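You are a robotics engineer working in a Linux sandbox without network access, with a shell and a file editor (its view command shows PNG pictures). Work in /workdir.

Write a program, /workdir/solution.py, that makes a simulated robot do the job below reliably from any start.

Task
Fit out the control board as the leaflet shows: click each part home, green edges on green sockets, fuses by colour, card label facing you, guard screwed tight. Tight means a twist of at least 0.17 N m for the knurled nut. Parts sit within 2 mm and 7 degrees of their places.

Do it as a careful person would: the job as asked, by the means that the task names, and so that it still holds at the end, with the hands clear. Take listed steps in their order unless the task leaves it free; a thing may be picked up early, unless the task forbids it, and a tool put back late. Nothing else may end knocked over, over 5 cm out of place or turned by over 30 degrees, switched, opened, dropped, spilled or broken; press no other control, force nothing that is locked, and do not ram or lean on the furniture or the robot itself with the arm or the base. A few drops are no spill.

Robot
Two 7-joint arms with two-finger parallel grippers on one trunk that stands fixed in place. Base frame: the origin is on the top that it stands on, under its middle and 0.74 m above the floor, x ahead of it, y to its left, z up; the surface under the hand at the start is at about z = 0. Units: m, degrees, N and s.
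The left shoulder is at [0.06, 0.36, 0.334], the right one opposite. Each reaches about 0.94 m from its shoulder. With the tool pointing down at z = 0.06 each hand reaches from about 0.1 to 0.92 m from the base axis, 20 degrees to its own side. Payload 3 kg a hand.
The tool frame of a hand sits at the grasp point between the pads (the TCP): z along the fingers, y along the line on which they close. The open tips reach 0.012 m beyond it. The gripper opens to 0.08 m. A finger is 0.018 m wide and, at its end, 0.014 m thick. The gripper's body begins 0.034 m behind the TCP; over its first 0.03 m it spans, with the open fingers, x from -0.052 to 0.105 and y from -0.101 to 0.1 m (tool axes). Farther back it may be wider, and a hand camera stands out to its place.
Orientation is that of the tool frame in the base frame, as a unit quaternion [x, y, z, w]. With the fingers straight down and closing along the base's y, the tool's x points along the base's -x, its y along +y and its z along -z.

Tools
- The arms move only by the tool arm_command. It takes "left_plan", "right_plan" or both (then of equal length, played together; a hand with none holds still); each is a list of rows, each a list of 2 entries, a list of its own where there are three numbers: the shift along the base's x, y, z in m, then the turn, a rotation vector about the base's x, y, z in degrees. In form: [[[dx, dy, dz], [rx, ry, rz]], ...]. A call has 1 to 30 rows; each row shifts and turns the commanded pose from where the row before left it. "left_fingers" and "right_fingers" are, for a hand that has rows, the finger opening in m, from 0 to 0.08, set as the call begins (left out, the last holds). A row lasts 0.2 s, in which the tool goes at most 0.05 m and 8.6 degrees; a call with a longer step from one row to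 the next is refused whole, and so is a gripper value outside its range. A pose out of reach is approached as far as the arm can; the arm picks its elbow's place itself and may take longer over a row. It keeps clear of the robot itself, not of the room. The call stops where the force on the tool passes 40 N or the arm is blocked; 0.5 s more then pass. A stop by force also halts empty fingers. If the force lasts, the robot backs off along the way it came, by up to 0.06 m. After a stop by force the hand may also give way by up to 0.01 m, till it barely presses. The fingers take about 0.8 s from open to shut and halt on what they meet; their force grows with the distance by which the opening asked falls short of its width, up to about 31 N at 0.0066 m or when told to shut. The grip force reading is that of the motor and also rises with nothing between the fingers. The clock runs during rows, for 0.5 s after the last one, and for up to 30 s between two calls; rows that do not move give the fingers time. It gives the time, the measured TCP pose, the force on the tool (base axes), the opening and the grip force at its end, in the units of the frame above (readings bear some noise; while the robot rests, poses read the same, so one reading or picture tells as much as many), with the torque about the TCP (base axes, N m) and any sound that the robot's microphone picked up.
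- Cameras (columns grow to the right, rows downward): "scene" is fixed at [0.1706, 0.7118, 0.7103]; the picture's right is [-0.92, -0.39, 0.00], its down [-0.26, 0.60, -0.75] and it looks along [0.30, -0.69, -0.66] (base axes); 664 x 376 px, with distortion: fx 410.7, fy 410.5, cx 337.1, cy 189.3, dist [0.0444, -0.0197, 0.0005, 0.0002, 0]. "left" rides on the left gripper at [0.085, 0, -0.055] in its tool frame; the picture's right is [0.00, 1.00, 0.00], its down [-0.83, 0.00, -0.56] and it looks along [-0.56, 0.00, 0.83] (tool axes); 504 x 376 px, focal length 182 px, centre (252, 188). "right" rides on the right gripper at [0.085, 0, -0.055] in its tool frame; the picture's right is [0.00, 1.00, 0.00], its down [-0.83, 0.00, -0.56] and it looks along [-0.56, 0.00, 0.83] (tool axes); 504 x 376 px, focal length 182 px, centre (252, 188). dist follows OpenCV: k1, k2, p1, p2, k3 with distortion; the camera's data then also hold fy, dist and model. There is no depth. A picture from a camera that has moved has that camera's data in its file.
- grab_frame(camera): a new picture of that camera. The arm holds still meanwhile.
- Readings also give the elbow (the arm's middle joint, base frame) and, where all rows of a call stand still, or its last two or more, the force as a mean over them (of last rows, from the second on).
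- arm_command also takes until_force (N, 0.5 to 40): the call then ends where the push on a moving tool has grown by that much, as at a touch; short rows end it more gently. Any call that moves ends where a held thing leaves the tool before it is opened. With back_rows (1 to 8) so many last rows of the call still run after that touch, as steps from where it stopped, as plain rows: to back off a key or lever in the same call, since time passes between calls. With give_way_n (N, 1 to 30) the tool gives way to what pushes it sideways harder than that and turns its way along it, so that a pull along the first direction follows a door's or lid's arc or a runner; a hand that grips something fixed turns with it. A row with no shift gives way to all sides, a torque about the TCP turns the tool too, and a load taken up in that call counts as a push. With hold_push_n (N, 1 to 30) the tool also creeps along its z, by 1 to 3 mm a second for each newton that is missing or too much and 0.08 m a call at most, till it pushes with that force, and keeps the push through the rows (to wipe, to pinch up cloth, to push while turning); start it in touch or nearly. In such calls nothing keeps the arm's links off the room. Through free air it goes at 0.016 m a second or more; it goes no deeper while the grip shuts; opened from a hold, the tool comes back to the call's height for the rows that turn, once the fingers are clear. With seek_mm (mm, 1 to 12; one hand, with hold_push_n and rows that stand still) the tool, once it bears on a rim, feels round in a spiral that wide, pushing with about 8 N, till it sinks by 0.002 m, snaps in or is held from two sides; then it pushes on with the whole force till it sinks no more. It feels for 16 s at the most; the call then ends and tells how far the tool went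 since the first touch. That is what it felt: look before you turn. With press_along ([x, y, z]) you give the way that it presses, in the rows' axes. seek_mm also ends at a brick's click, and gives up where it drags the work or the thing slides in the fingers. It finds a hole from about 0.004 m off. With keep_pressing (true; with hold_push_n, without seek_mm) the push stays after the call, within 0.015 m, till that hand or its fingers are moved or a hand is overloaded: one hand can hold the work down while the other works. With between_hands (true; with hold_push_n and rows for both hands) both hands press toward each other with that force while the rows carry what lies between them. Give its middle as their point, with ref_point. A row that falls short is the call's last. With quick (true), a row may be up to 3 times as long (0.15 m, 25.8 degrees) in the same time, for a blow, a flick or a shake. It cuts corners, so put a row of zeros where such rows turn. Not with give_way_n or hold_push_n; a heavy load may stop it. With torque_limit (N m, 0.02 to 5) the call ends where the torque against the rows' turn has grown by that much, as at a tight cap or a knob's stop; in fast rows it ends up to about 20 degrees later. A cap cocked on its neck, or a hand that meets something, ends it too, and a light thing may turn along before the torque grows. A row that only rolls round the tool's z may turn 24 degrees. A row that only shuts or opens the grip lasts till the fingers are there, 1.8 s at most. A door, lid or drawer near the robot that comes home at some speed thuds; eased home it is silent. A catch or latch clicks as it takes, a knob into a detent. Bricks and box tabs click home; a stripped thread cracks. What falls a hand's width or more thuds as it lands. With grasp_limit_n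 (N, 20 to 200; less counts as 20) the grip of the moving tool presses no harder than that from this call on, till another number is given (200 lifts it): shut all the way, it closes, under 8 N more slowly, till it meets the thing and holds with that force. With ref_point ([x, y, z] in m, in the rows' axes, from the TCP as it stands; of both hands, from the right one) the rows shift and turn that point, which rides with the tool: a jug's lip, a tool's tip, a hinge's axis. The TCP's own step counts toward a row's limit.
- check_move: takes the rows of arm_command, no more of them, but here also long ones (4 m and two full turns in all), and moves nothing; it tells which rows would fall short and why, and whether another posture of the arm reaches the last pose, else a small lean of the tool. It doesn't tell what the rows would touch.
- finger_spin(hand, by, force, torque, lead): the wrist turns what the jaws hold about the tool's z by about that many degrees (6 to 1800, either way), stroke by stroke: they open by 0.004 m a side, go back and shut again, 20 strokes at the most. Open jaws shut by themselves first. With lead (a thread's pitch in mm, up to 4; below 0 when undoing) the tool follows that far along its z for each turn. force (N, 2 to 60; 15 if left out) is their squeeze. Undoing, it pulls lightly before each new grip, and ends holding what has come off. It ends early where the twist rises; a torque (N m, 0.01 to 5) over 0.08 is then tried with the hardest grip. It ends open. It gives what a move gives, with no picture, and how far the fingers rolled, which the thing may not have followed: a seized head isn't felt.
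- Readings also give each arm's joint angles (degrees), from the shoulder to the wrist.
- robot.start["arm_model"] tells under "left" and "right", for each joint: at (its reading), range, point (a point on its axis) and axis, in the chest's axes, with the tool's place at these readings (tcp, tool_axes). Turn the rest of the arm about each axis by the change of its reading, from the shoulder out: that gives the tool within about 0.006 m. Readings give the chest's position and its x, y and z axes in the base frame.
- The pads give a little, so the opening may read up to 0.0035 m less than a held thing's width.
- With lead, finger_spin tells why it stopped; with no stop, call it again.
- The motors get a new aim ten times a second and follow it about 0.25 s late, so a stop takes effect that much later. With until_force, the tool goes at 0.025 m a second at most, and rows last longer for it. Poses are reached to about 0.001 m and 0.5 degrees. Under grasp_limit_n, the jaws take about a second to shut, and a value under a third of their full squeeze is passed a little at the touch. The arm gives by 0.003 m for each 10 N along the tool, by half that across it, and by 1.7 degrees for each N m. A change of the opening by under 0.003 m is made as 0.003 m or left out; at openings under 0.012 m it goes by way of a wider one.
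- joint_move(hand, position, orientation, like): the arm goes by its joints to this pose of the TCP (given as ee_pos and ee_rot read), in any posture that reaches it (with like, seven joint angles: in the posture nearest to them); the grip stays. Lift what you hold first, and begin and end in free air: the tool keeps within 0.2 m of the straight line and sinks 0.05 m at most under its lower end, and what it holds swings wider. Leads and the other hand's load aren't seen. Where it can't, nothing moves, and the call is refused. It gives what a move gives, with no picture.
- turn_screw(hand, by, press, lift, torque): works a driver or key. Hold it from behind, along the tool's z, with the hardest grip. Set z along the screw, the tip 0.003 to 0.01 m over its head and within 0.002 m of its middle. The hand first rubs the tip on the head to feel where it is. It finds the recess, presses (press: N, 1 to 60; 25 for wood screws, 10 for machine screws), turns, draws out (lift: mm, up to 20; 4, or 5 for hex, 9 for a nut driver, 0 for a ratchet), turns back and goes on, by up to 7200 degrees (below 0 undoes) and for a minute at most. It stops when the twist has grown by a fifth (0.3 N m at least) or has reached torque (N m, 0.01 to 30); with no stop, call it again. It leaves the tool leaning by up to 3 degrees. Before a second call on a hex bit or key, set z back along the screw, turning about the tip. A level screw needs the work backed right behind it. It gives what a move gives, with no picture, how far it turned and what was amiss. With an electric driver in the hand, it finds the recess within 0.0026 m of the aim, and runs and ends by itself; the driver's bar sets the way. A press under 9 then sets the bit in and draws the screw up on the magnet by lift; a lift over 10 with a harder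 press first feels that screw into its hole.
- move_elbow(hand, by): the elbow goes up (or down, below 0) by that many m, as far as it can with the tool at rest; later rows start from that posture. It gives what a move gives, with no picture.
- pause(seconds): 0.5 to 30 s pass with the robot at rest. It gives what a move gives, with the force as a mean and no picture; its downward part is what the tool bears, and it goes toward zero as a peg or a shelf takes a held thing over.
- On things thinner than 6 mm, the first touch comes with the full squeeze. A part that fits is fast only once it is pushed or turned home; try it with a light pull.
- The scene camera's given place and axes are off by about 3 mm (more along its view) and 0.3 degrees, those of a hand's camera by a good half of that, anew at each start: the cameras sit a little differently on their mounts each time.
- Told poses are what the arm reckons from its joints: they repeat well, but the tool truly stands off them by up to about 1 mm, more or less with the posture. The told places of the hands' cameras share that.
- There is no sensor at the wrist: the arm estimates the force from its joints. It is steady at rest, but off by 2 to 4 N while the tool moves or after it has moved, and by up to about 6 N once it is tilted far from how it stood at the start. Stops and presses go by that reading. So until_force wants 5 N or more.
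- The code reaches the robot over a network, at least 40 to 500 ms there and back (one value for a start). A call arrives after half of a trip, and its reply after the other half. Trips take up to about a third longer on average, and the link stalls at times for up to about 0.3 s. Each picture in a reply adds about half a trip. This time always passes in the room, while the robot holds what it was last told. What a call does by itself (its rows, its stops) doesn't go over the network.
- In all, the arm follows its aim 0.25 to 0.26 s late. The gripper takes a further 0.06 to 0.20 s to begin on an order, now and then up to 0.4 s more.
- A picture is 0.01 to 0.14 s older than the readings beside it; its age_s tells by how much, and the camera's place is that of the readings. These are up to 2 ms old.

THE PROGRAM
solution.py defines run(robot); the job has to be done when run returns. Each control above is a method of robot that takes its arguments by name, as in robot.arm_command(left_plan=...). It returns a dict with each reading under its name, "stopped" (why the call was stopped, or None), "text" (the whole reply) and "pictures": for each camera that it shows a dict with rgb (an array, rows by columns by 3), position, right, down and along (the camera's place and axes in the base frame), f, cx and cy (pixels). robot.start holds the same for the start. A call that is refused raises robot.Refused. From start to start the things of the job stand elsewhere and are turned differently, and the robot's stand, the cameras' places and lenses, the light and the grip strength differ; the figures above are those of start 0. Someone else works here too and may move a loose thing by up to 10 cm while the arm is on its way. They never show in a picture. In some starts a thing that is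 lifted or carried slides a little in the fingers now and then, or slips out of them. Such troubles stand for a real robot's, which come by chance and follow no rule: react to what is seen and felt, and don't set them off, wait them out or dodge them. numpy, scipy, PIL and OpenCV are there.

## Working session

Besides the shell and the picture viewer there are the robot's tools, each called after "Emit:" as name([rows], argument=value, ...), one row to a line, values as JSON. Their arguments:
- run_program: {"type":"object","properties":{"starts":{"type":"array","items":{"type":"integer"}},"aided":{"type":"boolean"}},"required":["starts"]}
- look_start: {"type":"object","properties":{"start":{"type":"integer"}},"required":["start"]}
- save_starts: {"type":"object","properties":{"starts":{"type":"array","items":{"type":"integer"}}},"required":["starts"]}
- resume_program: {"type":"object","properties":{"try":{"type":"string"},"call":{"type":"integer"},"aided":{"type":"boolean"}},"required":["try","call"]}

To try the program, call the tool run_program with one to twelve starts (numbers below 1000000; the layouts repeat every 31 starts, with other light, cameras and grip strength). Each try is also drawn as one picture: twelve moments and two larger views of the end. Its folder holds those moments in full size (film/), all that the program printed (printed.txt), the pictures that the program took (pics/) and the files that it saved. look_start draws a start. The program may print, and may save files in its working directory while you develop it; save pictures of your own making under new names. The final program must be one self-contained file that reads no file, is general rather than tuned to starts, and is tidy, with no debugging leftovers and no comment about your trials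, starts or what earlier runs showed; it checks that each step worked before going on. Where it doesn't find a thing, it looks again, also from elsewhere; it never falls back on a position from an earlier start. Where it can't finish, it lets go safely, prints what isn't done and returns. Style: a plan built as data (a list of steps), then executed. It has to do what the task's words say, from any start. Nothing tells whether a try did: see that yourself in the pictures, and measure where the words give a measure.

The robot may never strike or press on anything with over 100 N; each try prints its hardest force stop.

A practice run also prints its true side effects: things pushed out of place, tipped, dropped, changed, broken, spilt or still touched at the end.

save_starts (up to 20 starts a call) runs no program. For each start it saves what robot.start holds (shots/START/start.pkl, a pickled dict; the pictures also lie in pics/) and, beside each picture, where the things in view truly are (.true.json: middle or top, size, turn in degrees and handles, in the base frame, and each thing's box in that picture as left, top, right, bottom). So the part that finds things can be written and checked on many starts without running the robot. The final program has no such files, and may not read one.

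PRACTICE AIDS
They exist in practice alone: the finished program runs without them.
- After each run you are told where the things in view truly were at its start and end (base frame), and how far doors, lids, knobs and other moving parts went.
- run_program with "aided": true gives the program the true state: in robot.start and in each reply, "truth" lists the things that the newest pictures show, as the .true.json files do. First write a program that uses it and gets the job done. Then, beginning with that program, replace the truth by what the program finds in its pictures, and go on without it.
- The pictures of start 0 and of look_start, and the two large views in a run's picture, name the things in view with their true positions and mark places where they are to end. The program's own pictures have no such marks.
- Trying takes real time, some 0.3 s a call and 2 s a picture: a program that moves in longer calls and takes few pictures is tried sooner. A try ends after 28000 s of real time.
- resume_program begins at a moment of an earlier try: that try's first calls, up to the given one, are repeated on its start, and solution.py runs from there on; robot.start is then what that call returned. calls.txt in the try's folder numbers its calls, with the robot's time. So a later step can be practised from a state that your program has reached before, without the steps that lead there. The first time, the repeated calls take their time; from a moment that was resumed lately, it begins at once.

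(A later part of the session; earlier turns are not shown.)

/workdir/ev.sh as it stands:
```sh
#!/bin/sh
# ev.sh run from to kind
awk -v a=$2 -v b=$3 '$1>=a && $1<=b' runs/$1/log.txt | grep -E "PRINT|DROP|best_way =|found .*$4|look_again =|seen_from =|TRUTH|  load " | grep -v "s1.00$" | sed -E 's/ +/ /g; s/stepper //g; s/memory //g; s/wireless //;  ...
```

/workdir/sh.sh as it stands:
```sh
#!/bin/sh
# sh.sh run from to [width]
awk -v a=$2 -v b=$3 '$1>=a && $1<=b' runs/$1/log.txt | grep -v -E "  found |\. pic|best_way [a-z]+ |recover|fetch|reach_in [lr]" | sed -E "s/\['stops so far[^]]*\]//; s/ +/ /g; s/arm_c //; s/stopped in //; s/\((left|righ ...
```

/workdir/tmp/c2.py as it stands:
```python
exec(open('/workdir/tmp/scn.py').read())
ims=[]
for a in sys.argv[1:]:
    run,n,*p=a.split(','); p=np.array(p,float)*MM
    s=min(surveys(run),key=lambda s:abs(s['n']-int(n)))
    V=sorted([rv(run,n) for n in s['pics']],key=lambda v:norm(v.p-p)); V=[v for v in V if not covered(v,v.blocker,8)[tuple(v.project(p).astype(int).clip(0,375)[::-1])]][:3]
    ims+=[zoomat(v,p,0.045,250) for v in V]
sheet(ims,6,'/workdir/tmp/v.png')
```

Emit:
run_program(starts=[345,348,352,355,357,358,361,363,367,371], aided=true)

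```text
start 345: the program ran to its end; ended at 2031 s after 1147 calls; force stops 0; side effects: none; picture: runs/046_start345/film.png
truly, at the start (base frame, m): driver guard middle [0.334, -0.113, 0.005], turned -102.0 degrees; stepper driver middle [0.091, 0.207, 0.008], turned -164.0 degrees; stepper driver middle [0.205, 0.29, 0.008], turned -175.0 degrees; stepper driver middle [0.36, 0.291, 0.008], turned -37.0 degrees; stepper driver middle [0.173, 0.237, 0.008], turned 149.0 degrees; stepper driver middle [0.096, 0.058, 0.008], turned 65.0 degrees; fuse middle [0.098, -0.074, 0.007], turned 97.0 degrees; fuse middle [0.223, -0.072, 0.002], turned 7.0 degrees; wireless module middle [0.255, 0.368, 0.007], turned 33.0 degrees; memory card middle [0.077, -0.152, 0.021], turned -101.0 degrees; knurled nut middle [0.071, 0.115, 0.007], turned -1.0 degrees; knurled nut middle [0.37, 0.123, 0.007], turned 177.0 degrees; leaflet middle [0.526, 0.19, 0.133], turned -90.0 degrees
truly, at the end (base frame, m): driver guard middle [0.334, -0.113, 0.005], turned -102.0 degrees; stepper driver middle [0.243, 0.09, 0.029], turned -90.0 degrees; stepper driver middle [0.243, 0.118, 0.029], turned -90.0 degrees; stepper driver middle [0.243, 0.062, 0.029], turned -90.0 degrees; stepper driver middle [0.243, 0.034, 0.029], turned -90.0 degrees; fuse middle [0.185, 0.162, 0.026], turned 90.0 degrees; fuse middle [0.185, 0.128, 0.026], turned 90.0 degrees; memory card middle [0.185, 0.028, 0.03], turned -90.0 degrees; knurled nut middle [0.071, 0.115, 0.007], turned -1.0 degrees; knurled nut middle [0.37, 0.123, 0.007], turned 177.0 degrees; slot rack middle [0.086, -0.103, 0.009], turned -102.0 degrees; cross brace middle [0.25, -0.755, 0.005], turned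 -82.0 degrees; sun gear middle [0.25, -0.865, 0.034], turned -80.0 degrees; ring gear middle [0.085, -0.8, 0.008], turned -90.0 degrees; leaflet middle [0.526, 0.19, 0.133], turned -90.0 degrees
244 driver Z: the stepper driver is no longer where it was
750 yellow fuse: the right hand did not get hold of the yellow fuse
816 yellow fuse: the yellow fuse slipped out of the right hand
1039 guard: the left hand does not get to [0.24 0.71 0.33]
1057 guard: the left hand does not get to [0.24 0.71 0.33]
1075 guard: the left hand does not get to [0.24 0.71 0.33]
1093 guard: the left hand does not get to [0.24 0.71 0.33]
1111 guard: the left hand does not get to [0.24 0.71 0.33]
1129 guard: the left hand does not get to [0.24 0.71 0.33]
1138 FAILED guard
1138 Not done: guard, right nut, left nut

start 348: the program ran to its end; ended at 3241 s after 1808 calls; force stops 0; side effects: none; picture: runs/046_start348/film.png
truly, at the start (base frame, m): driver guard middle [0.391, -0.214, 0.005], turned 102.0 degrees; stepper driver middle [0.112, 0.073, 0.008], turned -83.0 degrees; stepper driver middle [0.146, 0.133, 0.008], turned -71.0 degrees; stepper driver middle [0.378, 0.17, 0.008], turned 118.0 degrees; stepper driver middle [0.328, 0.347, 0.008], turned -126.0 degrees; stepper driver middle [0.211, 0.454, 0.008], turned 149.0 degrees; fuse middle [0.144, 0.0, 0.002], turned 66.0 degrees; fuse middle [0.315, -0.043, 0.002], turned 163.0 degrees; wireless module middle [0.403, 0.401, 0.007], turned -40.0 degrees; memory card middle [0.231, -0.185, 0.021], turned -86.0 degrees; knurled nut middle [0.113, 0.234, 0.007], turned -114.0 degrees; knurled nut middle [0.414, 0.228, 0.007], turned 13.0 degrees; leaflet middle [0.56, 0.101, 0.133], turned -90.0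 degrees
truly, at the end (base frame, m): driver guard middle [0.293, 0.14, 0.051], turned 90.0 degrees; stepper driver middle [0.293, 0.14, 0.029], turned -90.0 degrees; stepper driver middle [0.293, 0.084, 0.029], turned -91.0 degrees; stepper driver middle [0.293, 0.196, 0.029], turned -90.0 degrees; stepper driver middle [0.293, 0.112, 0.029], turned -90.0 degrees; stepper driver middle [0.293, 0.168, 0.029], turned -90.0 degrees; fuse middle [0.235, 0.212, 0.026], turned 90.0 degrees; fuse middle [0.235, 0.178, 0.026], turned 90.0 degrees; wireless module middle [0.235, 0.132, 0.023], turned -90.0 degrees; memory card middle [0.235, 0.078, 0.03], turned -90.0 degrees; knurled nut middle [0.293, 0.225, 0.063], turned -53.0 degrees; knurled nut middle [0.293, 0.055, 0.063], turned 65.0 degrees; clamp knob middle [0.27, 0.718, 0.099], turned -90.0 degrees; gear guard middle [0.27, 0.739, 0.088], turned -90.0 degrees; new gear middle [0.27, 0.718, 0.072], turned -82.0 degrees; cross brace middle [0.3, -0.705, 0.005], turned -82.0 degrees
519 driver X: the stepper driver is no longer where it was
720 blue fuse: the blue fuse slipped out of the left hand
809 blue fuse: the blue fuse slipped out of the left hand
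1005 wireless module: the left hand does not get to [0.23 0.13 0.06]
1261 guard: the guard had to be dragged out of a tight spot
1370 right nut: the knurled nut slipped out of the right hand
1471 right nut: the right hand did not get hold of the knurled nut

start 352: the program ran to its end; ended at 1821 s after 1068 calls; force stops 1, the hardest at 46 N; side effects: none; picture: runs/046_start352/film.png
truly, at the start (base frame, m): driver guard middle [0.365, -0.231, 0.005], turned 89.0 degrees; stepper driver middle [0.309, 0.345, 0.008], turned -85.0 degrees; stepper driver middle [0.394, 0.033, 0.008], turned 122.0 degrees; stepper driver middle [0.399, 0.188, 0.008], turned 86.0 degrees; stepper driver middle [0.291, 0.218, 0.008], turned 103.0 degrees; stepper driver middle [0.079, 0.038, 0.008], turned -26.0 degrees; fuse middle [0.356, -0.095, 0.002], turned -45.0 degrees; fuse middle [0.227, -0.156, 0.002], turned -76.0 degrees; wireless module middle [0.243, 0.358, 0.007], turned 63.0 degrees; knurled nut middle [0.141, 0.129, 0.007], turned 100.0 degrees; knurled nut middle [0.369, -0.044, 0.007], turned 151.0 degrees; leaflet middle [0.573, 0.027, 0.133], turned -83.0 degrees
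truly, at the end (base frame, m): driver guard middle [0.294, 0.04, 0.051], turned 90.0 degrees; stepper driver middle [0.293, -0.016, 0.029], turned -90.0 degrees; stepper driver middle [0.293, 0.04, 0.029], turned -90.0 degrees; stepper driver middle [0.293, 0.096, 0.029], turned -90.0 degrees; stepper driver middle [0.293, 0.012, 0.029], turned -90.0 degrees; stepper driver middle [0.293, 0.068, 0.029], turned -90.0 degrees; fuse middle [0.235, 0.112, 0.026], turned 90.0 degrees; fuse middle [0.235, 0.078, 0.026], turned 90.0 degrees; wireless module middle [0.235, 0.032, 0.024], turned -91.0 degrees; memory card middle [0.235, -0.022, 0.03], turned -90.0 degrees; knurled nut middle [0.293, 0.125, 0.063], turned -138.0 degrees; knurled nut middle [0.293, -0.045, 0.063], turned 8.0 degrees; clamp knob middle [0.27, 0.618, 0.099], turned -90.0 degrees; gear guard middle [0.27, 0.639, 0.088], turned -90.0 degrees; new gear middle [0.27, 0.618, 0.072], turned -82.0 degrees; cross brace middle [0.3, -0.805, 0.005], turned -82.0 degrees
422 driver X: the stepper driver slipped out of the left hand

start 355: the program ran to its end; ended at 2245 s after 1232 calls; force stops 4, the hardest at 45 N; side effects: none; picture: runs/046_start355/film.png
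truly, at the start (base frame, m): driver guard middle [0.457, -0.175, 0.005], turned -22.0 degrees; stepper driver middle [0.227, 0.359, 0.008], turned 42.0 degrees; stepper driver middle [0.274, 0.32, 0.008], turned -88.0 degrees; stepper driver middle [0.151, 0.173, 0.008], turned -102.0 degrees; stepper driver middle [0.393, 0.305, 0.008], turned -20.0 degrees; fuse middle [0.264, -0.11, 0.002], turned -85.0 degrees; fuse middle [0.329, -0.055, 0.002], turned 3.0 degrees; wireless module middle [0.428, 0.437, 0.007], turned 4.0 degrees; knurled nut middle [0.21, 0.111, 0.007], turned 91.0 degrees; knurled nut middle [0.118, 0.031, 0.007], turned -127.0 degrees; leaflet middle [0.546, 0.155, 0.133], turned -90.0 degrees; slot rack middle [0.242, -0.134, 0.009], turned -67.0 degrees
truly, at the end (base frame, m): driver guard middle [0.343, 0.14, 0.051], turned -90.0 degrees; stepper driver middle [0.343, 0.14, 0.029], turned -90.0 degrees; stepper driver middle [0.343, 0.112, 0.029], turned -90.0 degrees; stepper driver middle [0.343, 0.168, 0.029], turned -90.0 degrees; fuse middle [0.285, 0.212, 0.026], turned 90.0 degrees; fuse middle [0.285, 0.178, 0.026], turned 90.0 degrees; wireless module middle [0.285, 0.132, 0.023], turned -89.0 degrees; memory card middle [0.302, 0.264, 0.005], turned -115.0 degrees; knurled nut middle [0.343, 0.055, 0.063], turned -40.0 degrees; knurled nut middle [0.343, 0.225, 0.063], turned -165.0 degrees; clamp knob middle [0.32, 0.718, 0.099], turned -90.0 degrees; gear guard middle [0.32, 0.739, 0.088], turned -90.0 degrees; new gear middle [0.32, 0.718, 0.072], turned -82.0 degrees; ring gear middle [0.185, -0.75, 0.008], turned -90.0 degrees; cross brace middle [0.35, -0.705, 0.005], turned -82.0 degrees; sun gear middle [0.35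, -0.815, 0.034], turned -80.0 degrees
690 memory card: the memory card had to be dragged out of a tight spot
747 memory card: the memory card had to be dragged out of a tight spot
806 memory card: the memory card had to be dragged out of a tight spot
864 memory card: the memory card had to be dragged out of a tight spot
923 memory card: the memory card had to be dragged out of a tight spot
928 FAILED memory card

start 357: the program ran to its end; ended at 1490 s after 906 calls; force stops 0; side effects: none; picture: runs/046_start357/film.png
truly, at the start (base frame, m): driver guard middle [0.372, -0.196, 0.005], turned -77.0 degrees; stepper driver middle [0.051, 0.212, 0.008], turned -156.0 degrees; stepper driver middle [0.388, 0.029, 0.008], turned -96.0 degrees; stepper driver middle [0.171, -0.085, 0.008], turned -119.0 degrees; stepper driver middle [0.353, 0.075, 0.008], turned -11.0 degrees; stepper driver middle [0.235, 0.195, 0.008], turned 64.0 degrees; fuse middle [0.278, -0.21, 0.002], turned -134.0 degrees; fuse middle [0.275, -0.12, 0.002], turned -33.0 degrees; wireless module middle [0.404, 0.286, 0.007], turned 116.0 degrees; memory card middle [0.155, -0.266, 0.021], turned -116.0 degrees; knurled nut middle [0.414, 0.1, 0.007], turned -136.0 degrees; knurled nut middle [0.068, -0.041, 0.007], turned -91.0 degrees; leaflet middle [0.561, -0.052, 0.133], turned -88.0 degrees; slot rack middle [0.177, -0.221, 0.009], turned -116.0 degrees
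truly, at the end (base frame, m): driver guard middle [0.293, 0.04, 0.051], turned -90.0 degrees; stepper driver middle [0.293, 0.096, 0.029], turned -90.0 degrees; stepper driver middle [0.293, 0.068, 0.029], turned -90.0 degrees; stepper driver middle [0.293, 0.012, 0.029], turned -90.0 degrees; stepper driver middle [0.293, -0.016, 0.029], turned -90.0 degrees; stepper driver middle [0.293, 0.04, 0.029], turned -90.0 degrees; fuse middle [0.235, 0.112, 0.026], turned 90.0 degrees; wireless module middle [0.235, 0.032, 0.023], turned -90.0 degrees; memory card middle [0.235, -0.022, 0.03], turned -90.0 degrees; knurled nut middle [0.293, -0.045, 0.063], turned 137.0 degrees; knurled nut middle [0.293, 0.125, 0.063], turned 37.0 degrees; clamp knob middle [0.27, 0.618, 0.099], turned -90.0 degrees; gear guard middle [0.27, 0.639, 0.088], turned -90.0 degrees; cross brace middle [0.3, -0.805, 0.005], turned -82.0 degrees; ring gear middle [0.135, -0.85, 0.008], turned -90.0 degrees; sun gear middle [0.3, -0.915, 0.034], turned -80.0 degrees
540 memory card: the memory card slipped out of the left hand

start 358: the program ran to its end; ended at 2273 s after 1348 calls; force stops 0; side effects: none; picture: runs/046_start358/film.png
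truly, at the start (base frame, m): driver guard middle [0.326, -0.243, 0.005], turned -93.0 degrees; stepper driver middle [0.187, -0.115, 0.008], turned -14.0 degrees; stepper driver middle [0.149, 0.076, 0.008], turned 81.0 degrees; stepper driver middle [0.412, 0.063, 0.008], turned 4.0 degrees; stepper driver middle [0.396, 0.238, 0.008], turned -156.0 degrees; stepper driver middle [0.344, 0.219, 0.008], turned -72.0 degrees; fuse middle [0.149, -0.16, 0.002], turned -17.0 degrees; fuse middle [0.16, -0.023, 0.002], turned 142.0 degrees; wireless module middle [0.095, 0.099, 0.007], turned 159.0 degrees; knurled nut middle [0.27, 0.199, 0.007], turned -110.0 degrees; knurled nut middle [0.403, -0.24, 0.007], turned -11.0 degrees; leaflet middle [0.583, 0.094, 0.133], turned -88.0 degrees
truly, at the end (base frame, m): driver guard middle [0.292, 0.04, 0.051], turned -90.0 degrees; stepper driver middle [0.293, 0.068, 0.029], turned -90.0 degrees; stepper driver middle [0.293, 0.04, 0.029], turned -90.0 degrees; stepper driver middle [0.293, -0.016, 0.029], turned -90.0 degrees; stepper driver middle [0.293, 0.012, 0.029], turned -90.0 degrees; stepper driver middle [0.293, 0.096, 0.029], turned -90.0 degrees; fuse middle [0.235, 0.112, 0.026], turned 90.0 degrees; fuse middle [0.235, 0.079, 0.026], turned -90.0 degrees; wireless module middle [0.235, 0.032, 0.024], turned -90.0 degrees; memory card middle [0.235, -0.022, 0.03], turned -90.0 degrees; knurled nut middle [0.293, 0.125, 0.063], turned 83.0 degrees; knurled nut middle [0.293, -0.045, 0.063], turned -13.0 degrees; clamp knob middle [0.27, 0.618, 0.099], turned -90.0 degrees; gear guard middle [0.27, 0.639, 0.088], turned -90.0 degrees; new gear middle [0.27, 0.618, 0.072], turned -82.0 degrees; cross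 brace middle [0.3, -0.805, 0.005], turned -82.0 degrees
889 memory card: the card is held the wrong way round

start 361: the program ran to its end; ended at 2475 s after 1329 calls; force stops 0; side effects: none; picture: runs/046_start361/film.png
truly, at the start (base frame, m): driver guard middle [0.397, -0.26, 0.005], turned -91.0 degrees; stepper driver middle [0.295, 0.244, 0.008], turned 41.0 degrees; stepper driver middle [0.451, 0.256, 0.008], turned -76.0 degrees; stepper driver middle [0.181, 0.204, 0.008], turned -98.0 degrees; stepper driver middle [0.244, 0.312, 0.008], turned -146.0 degrees; stepper driver middle [0.386, 0.17, 0.008], turned 145.0 degrees; fuse middle [0.12, -0.191, 0.002], turned -82.0 degrees; fuse middle [0.35, -0.174, 0.002], turned -177.0 degrees; wireless module middle [0.179, 0.092, 0.007], turned -49.0 degrees; memory card middle [0.249, -0.27, 0.021], turned -111.0 degrees; knurled nut middle [0.138, -0.074, 0.007], turned 152.0 degrees; knurled nut middle [0.205, -0.039, 0.007], turned 138.0 degrees; leaflet middle [0.571, -0.138, 0.133], turned -78.0 degrees; slot rack middle [0.267, -0.224, 0.009], turned -111.0 degrees
truly, at the end (base frame, m): driver guard middle [0.343, -0.009, 0.051], turned -90.0 degrees; stepper driver middle [0.343, -0.066, 0.029], turned -90.0 degrees; stepper driver middle [0.343, -0.038, 0.029], turned -90.0 degrees; stepper driver middle [0.343, -0.01, 0.029], turned -90.0 degrees; stepper driver middle [0.343, 0.046, 0.029], turned -90.0 degrees; stepper driver middle [0.343, 0.018, 0.029], turned -90.0 degrees; fuse middle [0.285, 0.062, 0.027], turned 90.0 degrees; fuse middle [0.285, 0.029, 0.026], turned 90.0 degrees; wireless module middle [0.285, -0.018, 0.023], turned -90.0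 degrees; memory card middle [0.285, -0.072, 0.03], turned -90.0 degrees; knurled nut middle [0.359, 0.161, 0.007], turned 11.0 degrees; knurled nut middle [0.343, -0.095, 0.063], turned 164.0 degrees; clamp knob middle [0.32, 0.568, 0.099], turned -90.0 degrees; gear guard middle [0.32, 0.589, 0.088], turned -90.0 degrees; new gear middle [0.32, 0.568, 0.072], turned -82.0 degrees; scrap tray middle [0.33, 0.78, 0.014], turned -90.0 degrees
676 memory card: the left hand did not get hold of the memory card
753 memory card: the card is held the wrong way round
1089 left nut: the left hand did not get hold of the knurled nut
1135 left nut: the left hand did not get hold of the knurled nut
1183 left nut: the left hand did not get hold of the knurled nut
1227 left nut: the left hand did not get hold of the knurled nut
1268 left nut: the left hand did not get hold of the knurled nut
1310 left nut: the left hand did not get hold of the knurled nut
1329 FAILED left nut

start 363: the program ran to its end; ended at 2228 s after 1214 calls; force stops 0; side effects: none; picture: runs/046_start363/film.png
truly, at the start (base frame, m): driver guard middle [0.472, -0.062, 0.005], turned -69.0 degrees; stepper driver middle [0.182, 0.32, 0.008], turned 41.0 degrees; stepper driver middle [0.166, 0.226, 0.008], turned 110.0 degrees; stepper driver middle [0.427, 0.187, 0.008], turned -141.0 degrees; stepper driver middle [0.192, 0.133, 0.008], turned 168.0 degrees; stepper driver middle [0.387, 0.433, 0.008], turned -43.0 degrees; fuse middle [0.314, 0.023, 0.002], turned 51.0 degrees; wireless module middle [0.211, 0.419, 0.007], turned -116.0 degrees; knurled nut middle [0.495, 0.175, 0.007], turned -88.0 degrees; leaflet middle [0.632, 0.286, 0.133], turned -87.0 degrees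; slot rack middle [0.259, -0.092, 0.009], turned -91.0 degrees
truly, at the end (base frame, m): driver guard middle [0.343, 0.19, 0.051], turned -90.0 degrees; stepper driver middle [0.343, 0.246, 0.029], turned -90.0 degrees; stepper driver middle [0.343, 0.218, 0.029], turned -90.0 degrees; stepper driver middle [0.343, 0.162, 0.029], turned -90.0 degrees; stepper driver middle [0.343, 0.19, 0.029], turned -90.0 degrees; stepper driver middle [0.343, 0.134, 0.029], turned -90.0 degrees; fuse middle [0.285, 0.262, 0.026], turned 90.0 degrees; fuse middle [0.285, 0.228, 0.026], turned 90.0 degrees; wireless module middle [0.285, 0.182, 0.024], turned -88.0 degrees; memory card middle [0.285, 0.128, 0.03], turned -90.0 degrees; knurled nut middle [0.343, 0.275, 0.063], turned 131.0 degrees; knurled nut middle [0.343, 0.105, 0.063], turned 162.0 degrees; ring gear middle [0.185, -0.7, 0.008], turned -90.0 degrees; sun gear middle [0.35, -0.765, 0.034], turned -80.0 degrees; cross brace middle [0.35, -0.655, 0.005], turned -82.0 degrees; gearbox base middle [0.25, -0.925, 0.034], turned -90.0 degrees
144 driver Z: the left hand did not get hold of the stepper driver
865 memory card: the memory card does not click home

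start 367: the program ran to its end; ended at 3077 s after 1705 calls; force stops 1, the hardest at 40 N; side effects: none; picture: runs/046_start367/film.png
truly, at the start (base frame, m): driver guard middle [0.427, -0.151, 0.005], turned -78.0 degrees; stepper driver middle [0.371, 0.203, 0.008], turned 105.0 degrees; stepper driver middle [0.434, 0.12, 0.008], turned -57.0 degrees; stepper driver middle [0.314, 0.25, 0.008], turned 105.0 degrees; stepper driver middle [0.43, -0.015, 0.008], turned -15.0 degrees; stepper driver middle [0.462, 0.248, 0.008], turned -145.0 degrees; fuse middle [0.246, -0.16, 0.002], turned 19.0 degrees; fuse middle [0.283, -0.089, 0.002], turned 60.0 degrees; wireless module middle [0.268, 0.283, 0.007], turned -171.0 degrees; memory card middle [0.139, -0.117, 0.021], turned -89.0 degrees; knurled nut middle [0.411, -0.29, 0.007], turned 150.0 degrees; knurled nut middle [0.196, 0.119, 0.007], turned 115.0 degrees; leaflet middle [0.621, 0.011, 0.133], turned -92.0 degrees
truly, at the end (base frame, m): driver guard middle [0.343, 0.04, 0.051], turned 90.0 degrees; stepper driver middle [0.343, 0.012, 0.029], turned -90.0 degrees; stepper driver middle [0.343, -0.016, 0.029], turned -90.0 degrees; stepper driver middle [0.343, 0.068, 0.029], turned -90.0 degrees; stepper driver middle [0.343, 0.04, 0.029], turned -91.0 degrees; stepper driver middle [0.343, 0.096, 0.029], turned -90.0 degrees; fuse middle [0.285, 0.111, 0.033], turned 90.0 degrees; fuse middle [0.285, 0.078, 0.026], turned 90.0 degrees; wireless module middle [0.285, 0.032, 0.023], turned -90.0 degrees; memory card middle [0.285, -0.022, 0.03], turned -90.0 degrees; knurled nut middle [0.343, -0.045, 0.063], turned 145.0 degrees; knurled nut middle [0.343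, 0.125, 0.063], turned -31.0 degrees; clamp knob middle [0.32, 0.618, 0.099], turned -90.0 degrees; gear guard middle [0.32, 0.639, 0.088], turned -90.0 degrees; new gear middle [0.32, 0.618, 0.072], turned -82.0 degrees; ring gear middle [0.185, -0.85, 0.008], turned -90.0 degrees
637 blue fuse: no blue fuse is found within reach
683 blue fuse: no blue fuse is found within reach
729 blue fuse: no blue fuse is found within reach
775 blue fuse: no blue fuse is found within reach
821 blue fuse: no blue fuse is found within reach
821 FAILED blue fuse
976 wireless module: the right hand did not get hold of the wireless module
1185 memory card: the memory card is no longer where it was
1268 memory card: the card is held the wrong way round
1420 guard: the guard had to be dragged out of a tight spot

start 371: the program ran to its end; ended at 3000 s after 1613 calls; force stops 0; side effects: none; picture: runs/046_start371/film.png
truly, at the start (base frame, m): driver guard middle [0.329, -0.223, 0.005], turned -105.0 degrees; stepper driver middle [0.434, 0.22, 0.008], turned -57.0 degrees; stepper driver middle [0.283, 0.367, 0.008], turned -64.0 degrees; stepper driver middle [0.148, 0.141, 0.008], turned 175.0 degrees; stepper driver middle [0.379, 0.301, 0.008], turned 174.0 degrees; stepper driver middle [0.224, 0.239, 0.008], turned -112.0 degrees; fuse middle [0.104, -0.112, 0.005], turned -148.0 degrees; fuse middle [0.215, 0.043, 0.002], turned -18.0 degrees; wireless module middle [0.108, 0.237, 0.007], turned 116.0 degrees; knurled nut middle [0.258, -0.077, 0.007], turned 67.0 degrees; knurled nut middle [0.235, -0.281, 0.007], turned 150.0 degrees; leaflet middle [0.609, -0.042, 0.133], turned -86.0 degrees
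truly, at the end (base frame, m): driver guard middle [0.343, 0.091, 0.051], turned -90.0 degrees; wireless module middle [0.285, 0.082, 0.024], turned -90.0 degrees; knurled nut middle [0.343, 0.005, 0.063], turned -35.0 degrees; knurled nut middle [0.343, 0.175, 0.063], turned -14.0 degrees; gear guard middle [0.32, 0.689, 0.088], turned -90.0 degrees; new gear middle [0.32, 0.668, 0.072], turned -82.0 degrees; ring gear middle [0.185, -0.8, 0.008], turned -90.0 degrees; cross brace middle [0.35, -0.755, 0.005], turned -82.0 degrees; sun gear middle [0.35, -0.865, 0.034], turned -80.0 degrees; gearbox base middle [0.25, -1.025, 0.034], turned -90.0 degrees
37 driver E1: the stepper driver slipped out of the right hand
143 driver E0: the stepper driver slipped out of the right hand
644 blue fuse: the left hand did not get hold of the blue fuse
709 blue fuse: the left hand did not get hold of the blue fuse
772 blue fuse: the left hand did not get hold of the blue fuse
833 blue fuse: the blue fuse had to be dragged out of a tight spot
975 yellow fuse: the left hand did not get hold of the yellow fuse
1041 yellow fuse: the right hand did not get hold of the yellow fuse
```

```bash
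cd /workdir; awk '$1>=1022 && $1<=1049' runs/046_start345/log.txt | sed -E 's/ +/ /g' | cut -c1-260 | head -60
```

```text
1022 1883.9 . l arm_c 12 force=6 -> [185.0 29.6 51.6]y90 l-15,0 F [1.5, -1.0, -0.3] T -0.01 op 0.0016 23.8 q -15 36 59 156 -108 19 -126 stopped in row 10 (left hand): the force on the tool changed by as much as was asked 
1023 1885.1 . l arm_c 3 n=6 along=[0, 0, -1] -> [185.0 29.7 51.3]y90 l-15,0 F [1.4, -3.4, 6.4] T 0.0 op 0.0016 24.2 q -15 36 59 156 -109 19 -126 
1023 1885.1 lower = 0.0043 cpu 0.0
1023 1885.1 set_on = [184.5 30.0 47.0]y90 l-15,-0 cpu 1.4
1023 1885.1 press left [184.5 30.0 47.0]y90 l-15,-0
1024 1886.2 . l arm_c 2 -> [185.2 29.5 50.5]y90 l-16,0 F [2.0, -3.4, 8.7] T -0.01 op 0.0016 24.3 q -15 37 59 156 -110 19 -126 
1025 1887.2 . l arm_c 2 -> [185.2 29.6 48.0]y90 l-15,0 F [0.5, -4.4, 7.8] T 0.05 op 0.0016 24.5 q -15 37 58 156 -110 19 -125 ['heard: snap']
1026 1888.2 . l arm_c 2 -> [185.1 29.4 46.3]y90 l-15,-0 F [0.7, -1.5, 9.4] T 0.06 op 0.0016 23.9 q -14 37 58 155 -111 20 -125 
1027 1889.2 . l arm_c 2 -> [185.0 29.5 46.3]y90 l-15,-0 F [1.2, -1.0, 16.4] T 0.07 op 0.0016 23.9 q -14 37 58 155 -111 20 -125 
1028 1890.1 . l arm_c 1 -> [185.1 29.4 46.3]y90 l-15,-0 F [0.5, -2.2, 2.9] T 0.07 op 0.0016 24.5 q -14 37 58 155 -110 20 -125 
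1028 1890.1 press = True cpu 0.0
1028 1890.1 leave left memory card
1029 1891.3 . l arm_c 1 fingers=0.014 -> [184.6 30.0 45.7]y90 l-15,-0 F [1.4, 0.0, 0.7] T -0.06 op 0.0136 0.0 q -14 37 58 156 -110 20 -125 
1030 1892.8 . l arm_c 4 -> [184.1 29.9 95.6]y90 l-15,-0 F [1.3, -0.9, -0.7] T -0.22 op 0.0136 0.0 q -23 22 70 161 -88 10 -139 
1030 1892.8 carry_out = True cpu 2.7
1030 1892.8 carry_out guard .
1030 1892.8 fetch guard
1030 1892.8 best_way guard
1030 1892.8 best_way = Way(76 right guard[334.7 -112.1 3.4]h78 up[0. 0. 1.] s0.81 w37.6 meet None aside None sp12 drag None) cpu 0.1
1030 1892.8 travel left [240.0 710.0 330.0]y60 l0,-0
1030 1892.8 go_to left .
1031 1892.8 REFUSED joint_move it found no way there; nothing moved
1032 1892.8 . check ["left hand would fall short: row 2, 3, 4 (row 2: the arm would meet the robot's body; short by 0.011 m and 2.0 degrees; another posture of the arm reaches the last pose)"]
1033 1897.5 . l joint 0 -> [184.4 30.0 95.6]y90 l-15,-0 F [-0.4, -1.2, 0.0] T -0.13 op 0.0136 0.1 q -22 21 69 161 -88 9 -139 
1033 1897.5 go_to = False cpu 3.4
1033 1897.5 go_to left .
1034 1897.5 REFUSED joint_move it found no way there; nothing moved
1035 1897.5 . check ["left hand would fall short: row 2, 3, 4 (row 2: the arm would meet the robot's body; short by 0.011 m and 2.0 degrees; another posture of the arm reaches the last pose)"]
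1036 1899.5 . l joint 0 -> [184.0 29.8 95.6]y90 l-15,-0 F [1.0, -1.2, -0.6] T -0.15 op 0.0136 0.0 q -22 20 69 161 -87 8 -139 
1036 1899.5 go_to = False cpu 1.0
1036 1899.5 go_to left .
1037 1899.5 REFUSED joint_move it found no way there; nothing moved
1038 1899.5 . check ["left hand would fall short: row 2, 3, 4 (row 2: the arm would meet the robot's body; short by 0.011 m and 2.0 degrees; another posture of the arm reaches the last pose)"]
1039 1904.1 . l joint 0 -> [184.3 30.0 95.7]y90 l-15,-0 F [1.1, 0.0, -0.4] T -0.18 op 0.0136 0.0 q -21 19 68 161 -87 7 -140 
1039 1904.1 go_to = False cpu 3.4
1039 1904.1 PRINT guard: the left hand does not get to [0.24 0.71 0.33]
1039 1904.1 recover
1039 1904.1 travel left [240.0 710.0 330.0]y60 l0,-0
1039 1904.1 go_to left .
1040 1904.1 REFUSED joint_move it found no way there; nothing moved
1041 1904.1 . check ["left hand would fall short: row 2, 3, 4 (row 2: the arm would meet the robot's body; short by 0.01 m and 3.0 degrees; another posture of the arm reaches the last pose)"]
1042 1908.7 . l joint 0 -> [184.9 29.9 95.6]y90 l-15,-0 F [1.2, -2.1, 1.6] T -0.15 op 0.0136 0.1 q -19 18 66 161 -86 6 -140 
1042 1908.7 go_to = False cpu 3.4
1042 1908.7 go_to left .
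1043 1908.7 REFUSED joint_move it found no way there; nothing moved
1044 1908.7 . check ["left hand would fall short: row 2, 3, 4 (row 2: the arm would meet the robot's body; short by 0.01 m and 3.0 degrees; another posture of the arm reaches the last pose)"]
1045 1910.9 . l joint 0 -> [184.4 30.0 95.6]y90 l-15,-0 F [1.0, -1.5, 0.4] T -0.09 op 0.0136 0.0 q -18 17 66 161 -86 5 -140 
1045 1910.9 go_to = False cpu 0.9
1045 1910.9 go_to left .
1046 1910.9 REFUSED joint_move it found no way there; nothing moved
1047 1910.9 . check ["left hand would fall short: row 2, 3, 4 (row 2: the arm would meet the robot's body; short by 0.01 m and 3.0 degrees; another posture of the arm reaches the last pose)"]
1048 1915.2 . l joint 0 -> [184.0 29.8 95.5]y90 l-15,-0 F [0.8, -1.9, 0.9] T -0.05 op 0.0136 0.2 q -17 17 65 162 -85 5 -140 
1048 1915.2 go_to = False cpu 3.2
1048 1915.2 fetch guard
1048 1915.2 best_way guard
1048 1915.2 best_way = Way(76 right guard[334.7 -112.1 3.4]h78 up[0. 0. 1.] s0.81 w37.6 meet None aside None sp12 drag None) cpu 0.1
1048 1915.2 travel left [240.0 710.0 330.0]y60 l0,-0
1048 1915.2 go_to left .
1049 1915.2 REFUSED joint_move it found no way there; nothing moved
```

```bash
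cd /workdir; ./ev.sh 046_start361 1020 1140 nut 170; echo; ./ev.sh 046_start367 570 640 "blue fuse" 170; echo; ./ev.sh 046_start355 620 930 card 190
```

```text
1817.5 = Way(142 right knurled nut[281.2 136.6 7.2]h-1 up[0. 0. 1.] s0.70 w24.6 meet None aside None sp12 drag None)
1837.3 = knurled nut[281.2 136.2 7.3]h-4 up[ 0. 0. -1.] s0.53
1837.3 knurled nut [0.281, 0.136, 0.007] -19.0 180 err [0.2 0.2 0.3]
1837.3 = Way(287 right knurled nut[281.2 136.2 7.3]h-4 up[ 0. 0. -1.] s0.53 w24.6 meet [440.0 -254.5 200.0]y-45 l90,0 aside None sp12 drag None)
1875.5 = knurled nut[281.9 135.0 7.4]h-6 up[ 0. 0. -1.] s0.41
1875.5 knurled nut [0.281, 0.136, 0.007] -19.0 180 err [0.9 -1.0 0.4]
1891.8 [-0.1 0.1 -1.0] sw0.4 s0.28
1891.8 knurled nut [0.441, -0.247, 0.2] 179.0 90 err [-1.0 -1.4 0.1]
1903.2 = knurled nut[441.4 -247.0 199.9]h-179 up[0.71 0.71 0.01] s0.57
1903.2 knurled nut [0.441, -0.246, 0.2] 180.0 90 err [0.4 -1.0 -0.1]
1910.0 left nut: the left hand did not get hold of the knurled nut
1945.6 = Way(241 right knurled nut[380.0 140.0 7.2]h24 up[ 0. 0. -1.] s1.00 w24.6 meet [440.0 -254.5 200.0]y-150 l90,0 aside None sp12 drag None)
1983.5 = knurled nut[380.0 139.3 7.4]h24 up[ 0. 0. -1.] s0.46
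1983.5 knurled nut [0.379, 0.139, 0.007] 11.0 180 err [1.0 0.3 0.4]
2003.8 [-0.2 -0.1 -0.2] sw0.4 s0.26
2003.8 knurled nut [0.439, -0.246, 0.2] 0.0 90 err [1.5 -1.5 0.4]
2013.0 = knurled nut[439.1 -247.0 199.1]h-0 up[ 0.5 -0.86 0. ] s0.50
2013.0 knurled nut [0.439, -0.246, 0.2] 0.0 90 err [0.1 -1.0 -0.9]
2026.3 left nut: the left hand did not get hold of the knurled nut

583 load [-0.0 -0.0 0.3] sw0.5 s0.53
583 TRUTH fuse [0.285, 0.111, 0.053] 90.0 0 err [0.2 0.5 -0.7]
585 DROP blue fuse
586 PRINT blue fuse: FORCED
637 PRINT blue fuse: no blue fuse is found within reach

624 look_again = card[262.6 -180.4 21.9]h-67 up[0. 0. 1.] s0.82
624 TRUTH card [0.262, -0.18, 0.021] -67.0 0 err [0.6 -0.4 0.9]
631 DROP card
632 PRINT card: FORCED
682 found card[315.4 152.8 16.6]h-117 up[-0. -1. 0.02] s0.55
682 best_way = Way(151 right card[315.4 152.8 16.6]h-117 up[-0. -1. 0.02] s0.55 w0.0 meet None aside None sp12 drag [-0.0106 0.0106 0. ])
690 PRINT card: the card had to be dragged out of a tight spot
739 found card[310.2 158.2 17.2]h-119 up[-0. -1. 0.06] s0.55
739 best_way = Way(99 right card[310.2 158.2 17.2]h-119 up[-0. -1. 0.06] s0.55 w0.0 meet None aside None sp12 drag [0. 0.04 0. ])
747 PRINT card: the card had to be dragged out of a tight spot
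798 found card[311.6 175.9 16.7]h-119 up[-0.01 -1. -0. ] s0.55
798 best_way = Way(114 right card[311.6 175.9 16.7]h-119 up[-0.01 -1. -0. ] s0.55 w0.0 meet None aside None sp12 drag [0. 0.04 0. ])
806 PRINT card: the card had to be dragged out of a tight spot
856 found card[312.2 197.2 16.8]h-120 up[ 0.01 -1. 0.03] s0.60
856 best_way = Way(127 right card[312.2 197.2 16.8]h-120 up[ 0.01 -1. 0.03] s0.60 w0.0 meet None aside None sp12 drag [0.0065 0.0241 0. ])
864 PRINT card: the card had to be dragged out of a tight spot
914 found card[313.5 211.6 16.8]h-130 up[ 0.01 -1. 0.02] s0.62
914 best_way = Way(104 right card[313.5 211.6 16.8]h-130 up[ 0.01 -1. 0.02] s0.62 w0.0 meet None aside None sp12 drag [0. 0.04 0. ])
923 PRINT card: the card had to be dragged out of a tight spot
928 PRINT FAILED card
928 best_way = Way(43 right guard[457.9 -174.4 4.4]h158 up[0. 0. 1.] s0.79 w37.6 meet None aside None sp12 drag None)
```

```bash
cd /workdir; sed -i "s/| sed -E \"s/| sed -E \"s\/^\/ \/; s/" sh.sh; sed -i "s/sed -E 's\/ +\/ \/g;/sed -E 's\/^\/ \/; s\/ +\/ \/g;/" ev.sh; ./sh.sh 046_start361 1062 1090 220 | grep -v -E "go_to|travel"; ./sh.sh 046_start361 1128 1136 220 | grep -v -E "go_to|travel"; grep -l "nut.*up\[ 0.  0. -1.\].*meet \[" runs/*/log.txt
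```

```text
1062 look_again right knurled nut[281.2 136.6 7.2]h-1 up[0. 0. 1.] s0.70
1063 look_again = knurled nut[281.2 136.2 7.3]h-4 up[ 0. 0. -1.] s0.53
1063 TRUTH knurled nut [0.281, 0.136, 0.007] -19.0 180 err [0.2 0.2 0.3]
1063 take = False
1063 best_way = Way(287 right knurled nut[281.2 136.2 7.3]h-4 up[ 0. 0. -1.] s0.53 w24.6 meet [440.0 -254.5 200.0]y-45 l90,0 aside None sp12 drag None)
1063 take right knurled nut[281.2 136.2 7.3]h-4 up[ 0. 0. -1.] s0.53 .
1064 . r joint 0 -> [249.7 136.7 95.0]y-6 l2,5 F [-0.1, -1.2, -1.9] op 0.0362 0.1 
1065 . r joint 0 -> [221.5 137.3 124.9]y35 l5,8 F [-0.1, 0.0, -2.7] op 0.0362 0.1 
1066 . r joint 0 -> [253.1 135.4 98.5]y106 l2,4 F [-1.5, -0.6, -1.7] op 0.0362 0.1 
1067 . r joint 0 -> [281.1 135.2 74.3]y176 l-0,0 F [-1.3, -0.7, -0.3] op 0.0362 0.1 
1068 look_again right knurled nut[281.2 136.2 7.3]h-4 up[ 0. 0. -1.] s0.53
1069 look_again = knurled nut[281.9 135.0 7.4]h-6 up[ 0. 0. -1.] s0.41
1069 TRUTH knurled nut [0.281, 0.136, 0.007] -19.0 180 err [0.9 -1.0 0.4]
1070 . r 3 -> [281.4 135.2 39.1]y174 l0,-0 F [-0.8, -0.6, -0.3] op 0.0362 0.0 
1071 . r 13 force=6 -> [281.6 135.0 14.6]y174 l-0,-0 F [-2.1, -0.5, -0.8] op 0.0362 0.1 
1071 reach_in = True
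1072 . r 1 fingers=0.0 -> [281.7 135.1 14.7]y174 l-0,-0 F [-1.8, -0.8, -1.0] op 0.024 24.7 
1072 take = True
1073 . r 9 -> [281.9 136.3 92.0]y174 l-0,-0 F [-1.3, 0.9, -2.6] op 0.024 25.2 
1073 pass_on right Way(287 right knurled nut[281.2 136.2 7.3]h-4 up[ 0. 0. -1.] s0.53 w24.6 meet [440.0 -254.5 200.0]y-45 l90,0 aside None sp12 drag None)
1074 . r joint 0 -> [281.8 135.9 131.8]y174 l-0,-0 F [-0.7, 0.5, -2.2] op 0.024 25.0 
1075 . r joint 0 -> [369.7 -50.5 164.0]y81 l9,29 F [0.0, 1.6, -2.9] op 0.024 25.4 
1076 . r joint 0 -> [404.3 -141.6 260.8]y-3 l58,30 F [2.0, -1.2, -3.9] op 0.024 25.2 
1077 . r joint 0 -> [439.9 -254.6 200.0]y-45 l90,-0 F [3.0, -3.6, -2.6] op 0.024 25.0 
1079 inspect_load .
1079 load [-0.1 0.1 -1.0] sw0.4 s0.28
1079 TRUTH knurled nut [0.441, -0.247, 0.2] 179.0 90 err [-1.0 -1.4 0.1]
1080 . l joint 0 -> [487.8 479.2 371.8]y-30 l0,2 F [1.6, 2.3, -1.8] op 0.0369 0.1 
1081 . l joint 0 -> [472.8 87.3 399.2]y-122 l-0,5 F [0.6, 1.4, -0.6] op 0.0369 0.1 
1082 . l joint 0 -> [416.6 -110.2 314.4]y-129 l-51,35 F [1.6, 4.3, 2.1] op 0.0369 0.0 
1083 . l joint 0 -> [439.8 -195.8 200.6]y-90 l-89,-0 F [1.5, 2.7, 5.3] op 0.0369 0.1 
1085 seen_from . knurled nut[-0.0 0.1 6.2]h-0 up[-0.01 0. 1. ] s0.28
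1085 seen_from = knurled nut[441.4 -247.0 199.9]h-179 up[0.71 0.71 0.01] s0.57
1085 TRUTH knurled nut [0.441, -0.246, 0.2] 180.0 90 err [0.4 -1.0 -0.1]
1086 . l 3 -> [440.6 -222.5 199.5]y-90 l-89,-0 F [1.6, 5.9, 4.7] op 0.0369 0.0 
1087 . l 9 force=6 -> [441.7 -231.8 200.3]y-90 l-90,-0 F [1.9, 4.4, 2.8] op 0.0369 0.2 row 8 : TOUCH
1088 . l 5 force=6 -> [442.0 -233.8 200.1]y-90 l-90,-1 F [1.5, 5.2, 3.7] op 0.0369 0.0 row 4 : TOUCH
1089 . l 4 -> [440.6 -179.3 200.8]y-90 l-90,-0 F [1.7, 2.8, 4.4] op 0.0369 0.0 
1089 PRINT left nut: the left hand did not get hold of the knurled nut
1090 . l joint 0 -> [436.7 -34.9 341.8]y-94 l-49,20 F [1.5, 2.5, 1.9] op 0.0369 0.1 
1128 . l joint 0 -> [441.2 -194.7 200.6]y89 l-90,1 F [0.1, 3.9, 5.2] op 0.0369 0.1 
1130 seen_from . knurled nut[-0.1 -0.1 7.0]h-0 up[-0.01 0. 1. ] s0.26
1130 seen_from = knurled nut[439.1 -247.0 199.1]h-0 up[ 0.5 -0.86 0. ] s0.50
1130 TRUTH knurled nut [0.439, -0.246, 0.2] 0.0 90 err [0.1 -1.0 -0.9]
1131 . l 3 -> [439.1 -220.8 199.0]y89 l-90,1 F [0.6, 4.9, 3.6] op 0.0369 0.0 
1132 . l 10 force=6 -> [438.8 -240.4 198.8]y89 l-90,1 F [-1.0, 6.0, 3.7] op 0.0369 0.1 
1133 . l 1 fingers=0.0 -> [440.5 -239.9 199.2]y89 l-90,0 F [2.0, 5.5, 3.5] op 0.0299 25.5 
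1134 . l 1 fingers=0.0366 -> [439.0 -240.8 199.1]y90 l-89,0 F [0.2, 5.9, 4.6] op 0.0371 0.3 
1135 . l 5 -> [439.7 -179.6 199.8]y89 l-90,1 F [1.7, 4.4, 4.7] op 0.0371 0.1 
1135 PRINT left nut: the left hand did not get hold of the knurled nut
1136 . l joint 0 -> [404.7 -116.0 318.3]y28 l-48,18 F [3.8, 4.1, 1.1] op 0.0371 0.0 
runs/027_start64/log.txt
runs/035_start244/log.txt
runs/039_start270/log.txt
runs/042_start307/log.txt
runs/046_start348/log.txt
runs/046_start361/log.txt
```

```bash
cd /workdir; ./py tmp/c2.py 046_start367,600,285,111,33 046_start355,640,315,153,17; ./py tmp/c6.py 046_367:600
```

```text
(250, 1500, 3)
046_367:600 blue fuse [((0.285, 0.111, 0.033), 90.0, 2), ((0.283, -0.089, 0.002), 60.0, 87)] t30
   spots [array([285., 110.,  40.], dtype=float32), array([285.,  45.,  20.], dtype=float32), array([290.,  95.,  36.], dtype=float32)]
      fuse[284 105  28] up[-0.    0.07  1.  ] s0.32 a11.0 False sunk -3.5 t44
      fuse[284  43  25] up[ 0.04  0.12 -0.99] s-0.23 a-3.2 False sunk -0.5 t57
      fuse[269  41  26] up[-0.33 -0.02 -0.94] s0.24 a4.0 False sunk 0.8 t57
      fuse[284 103  25] up[0.   0.09 1.  ] s0.32 a9.2 False sunk -0.7 t70
   => fuse[284 109  34] up[-0.08  0.29  0.95] s0.44
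```

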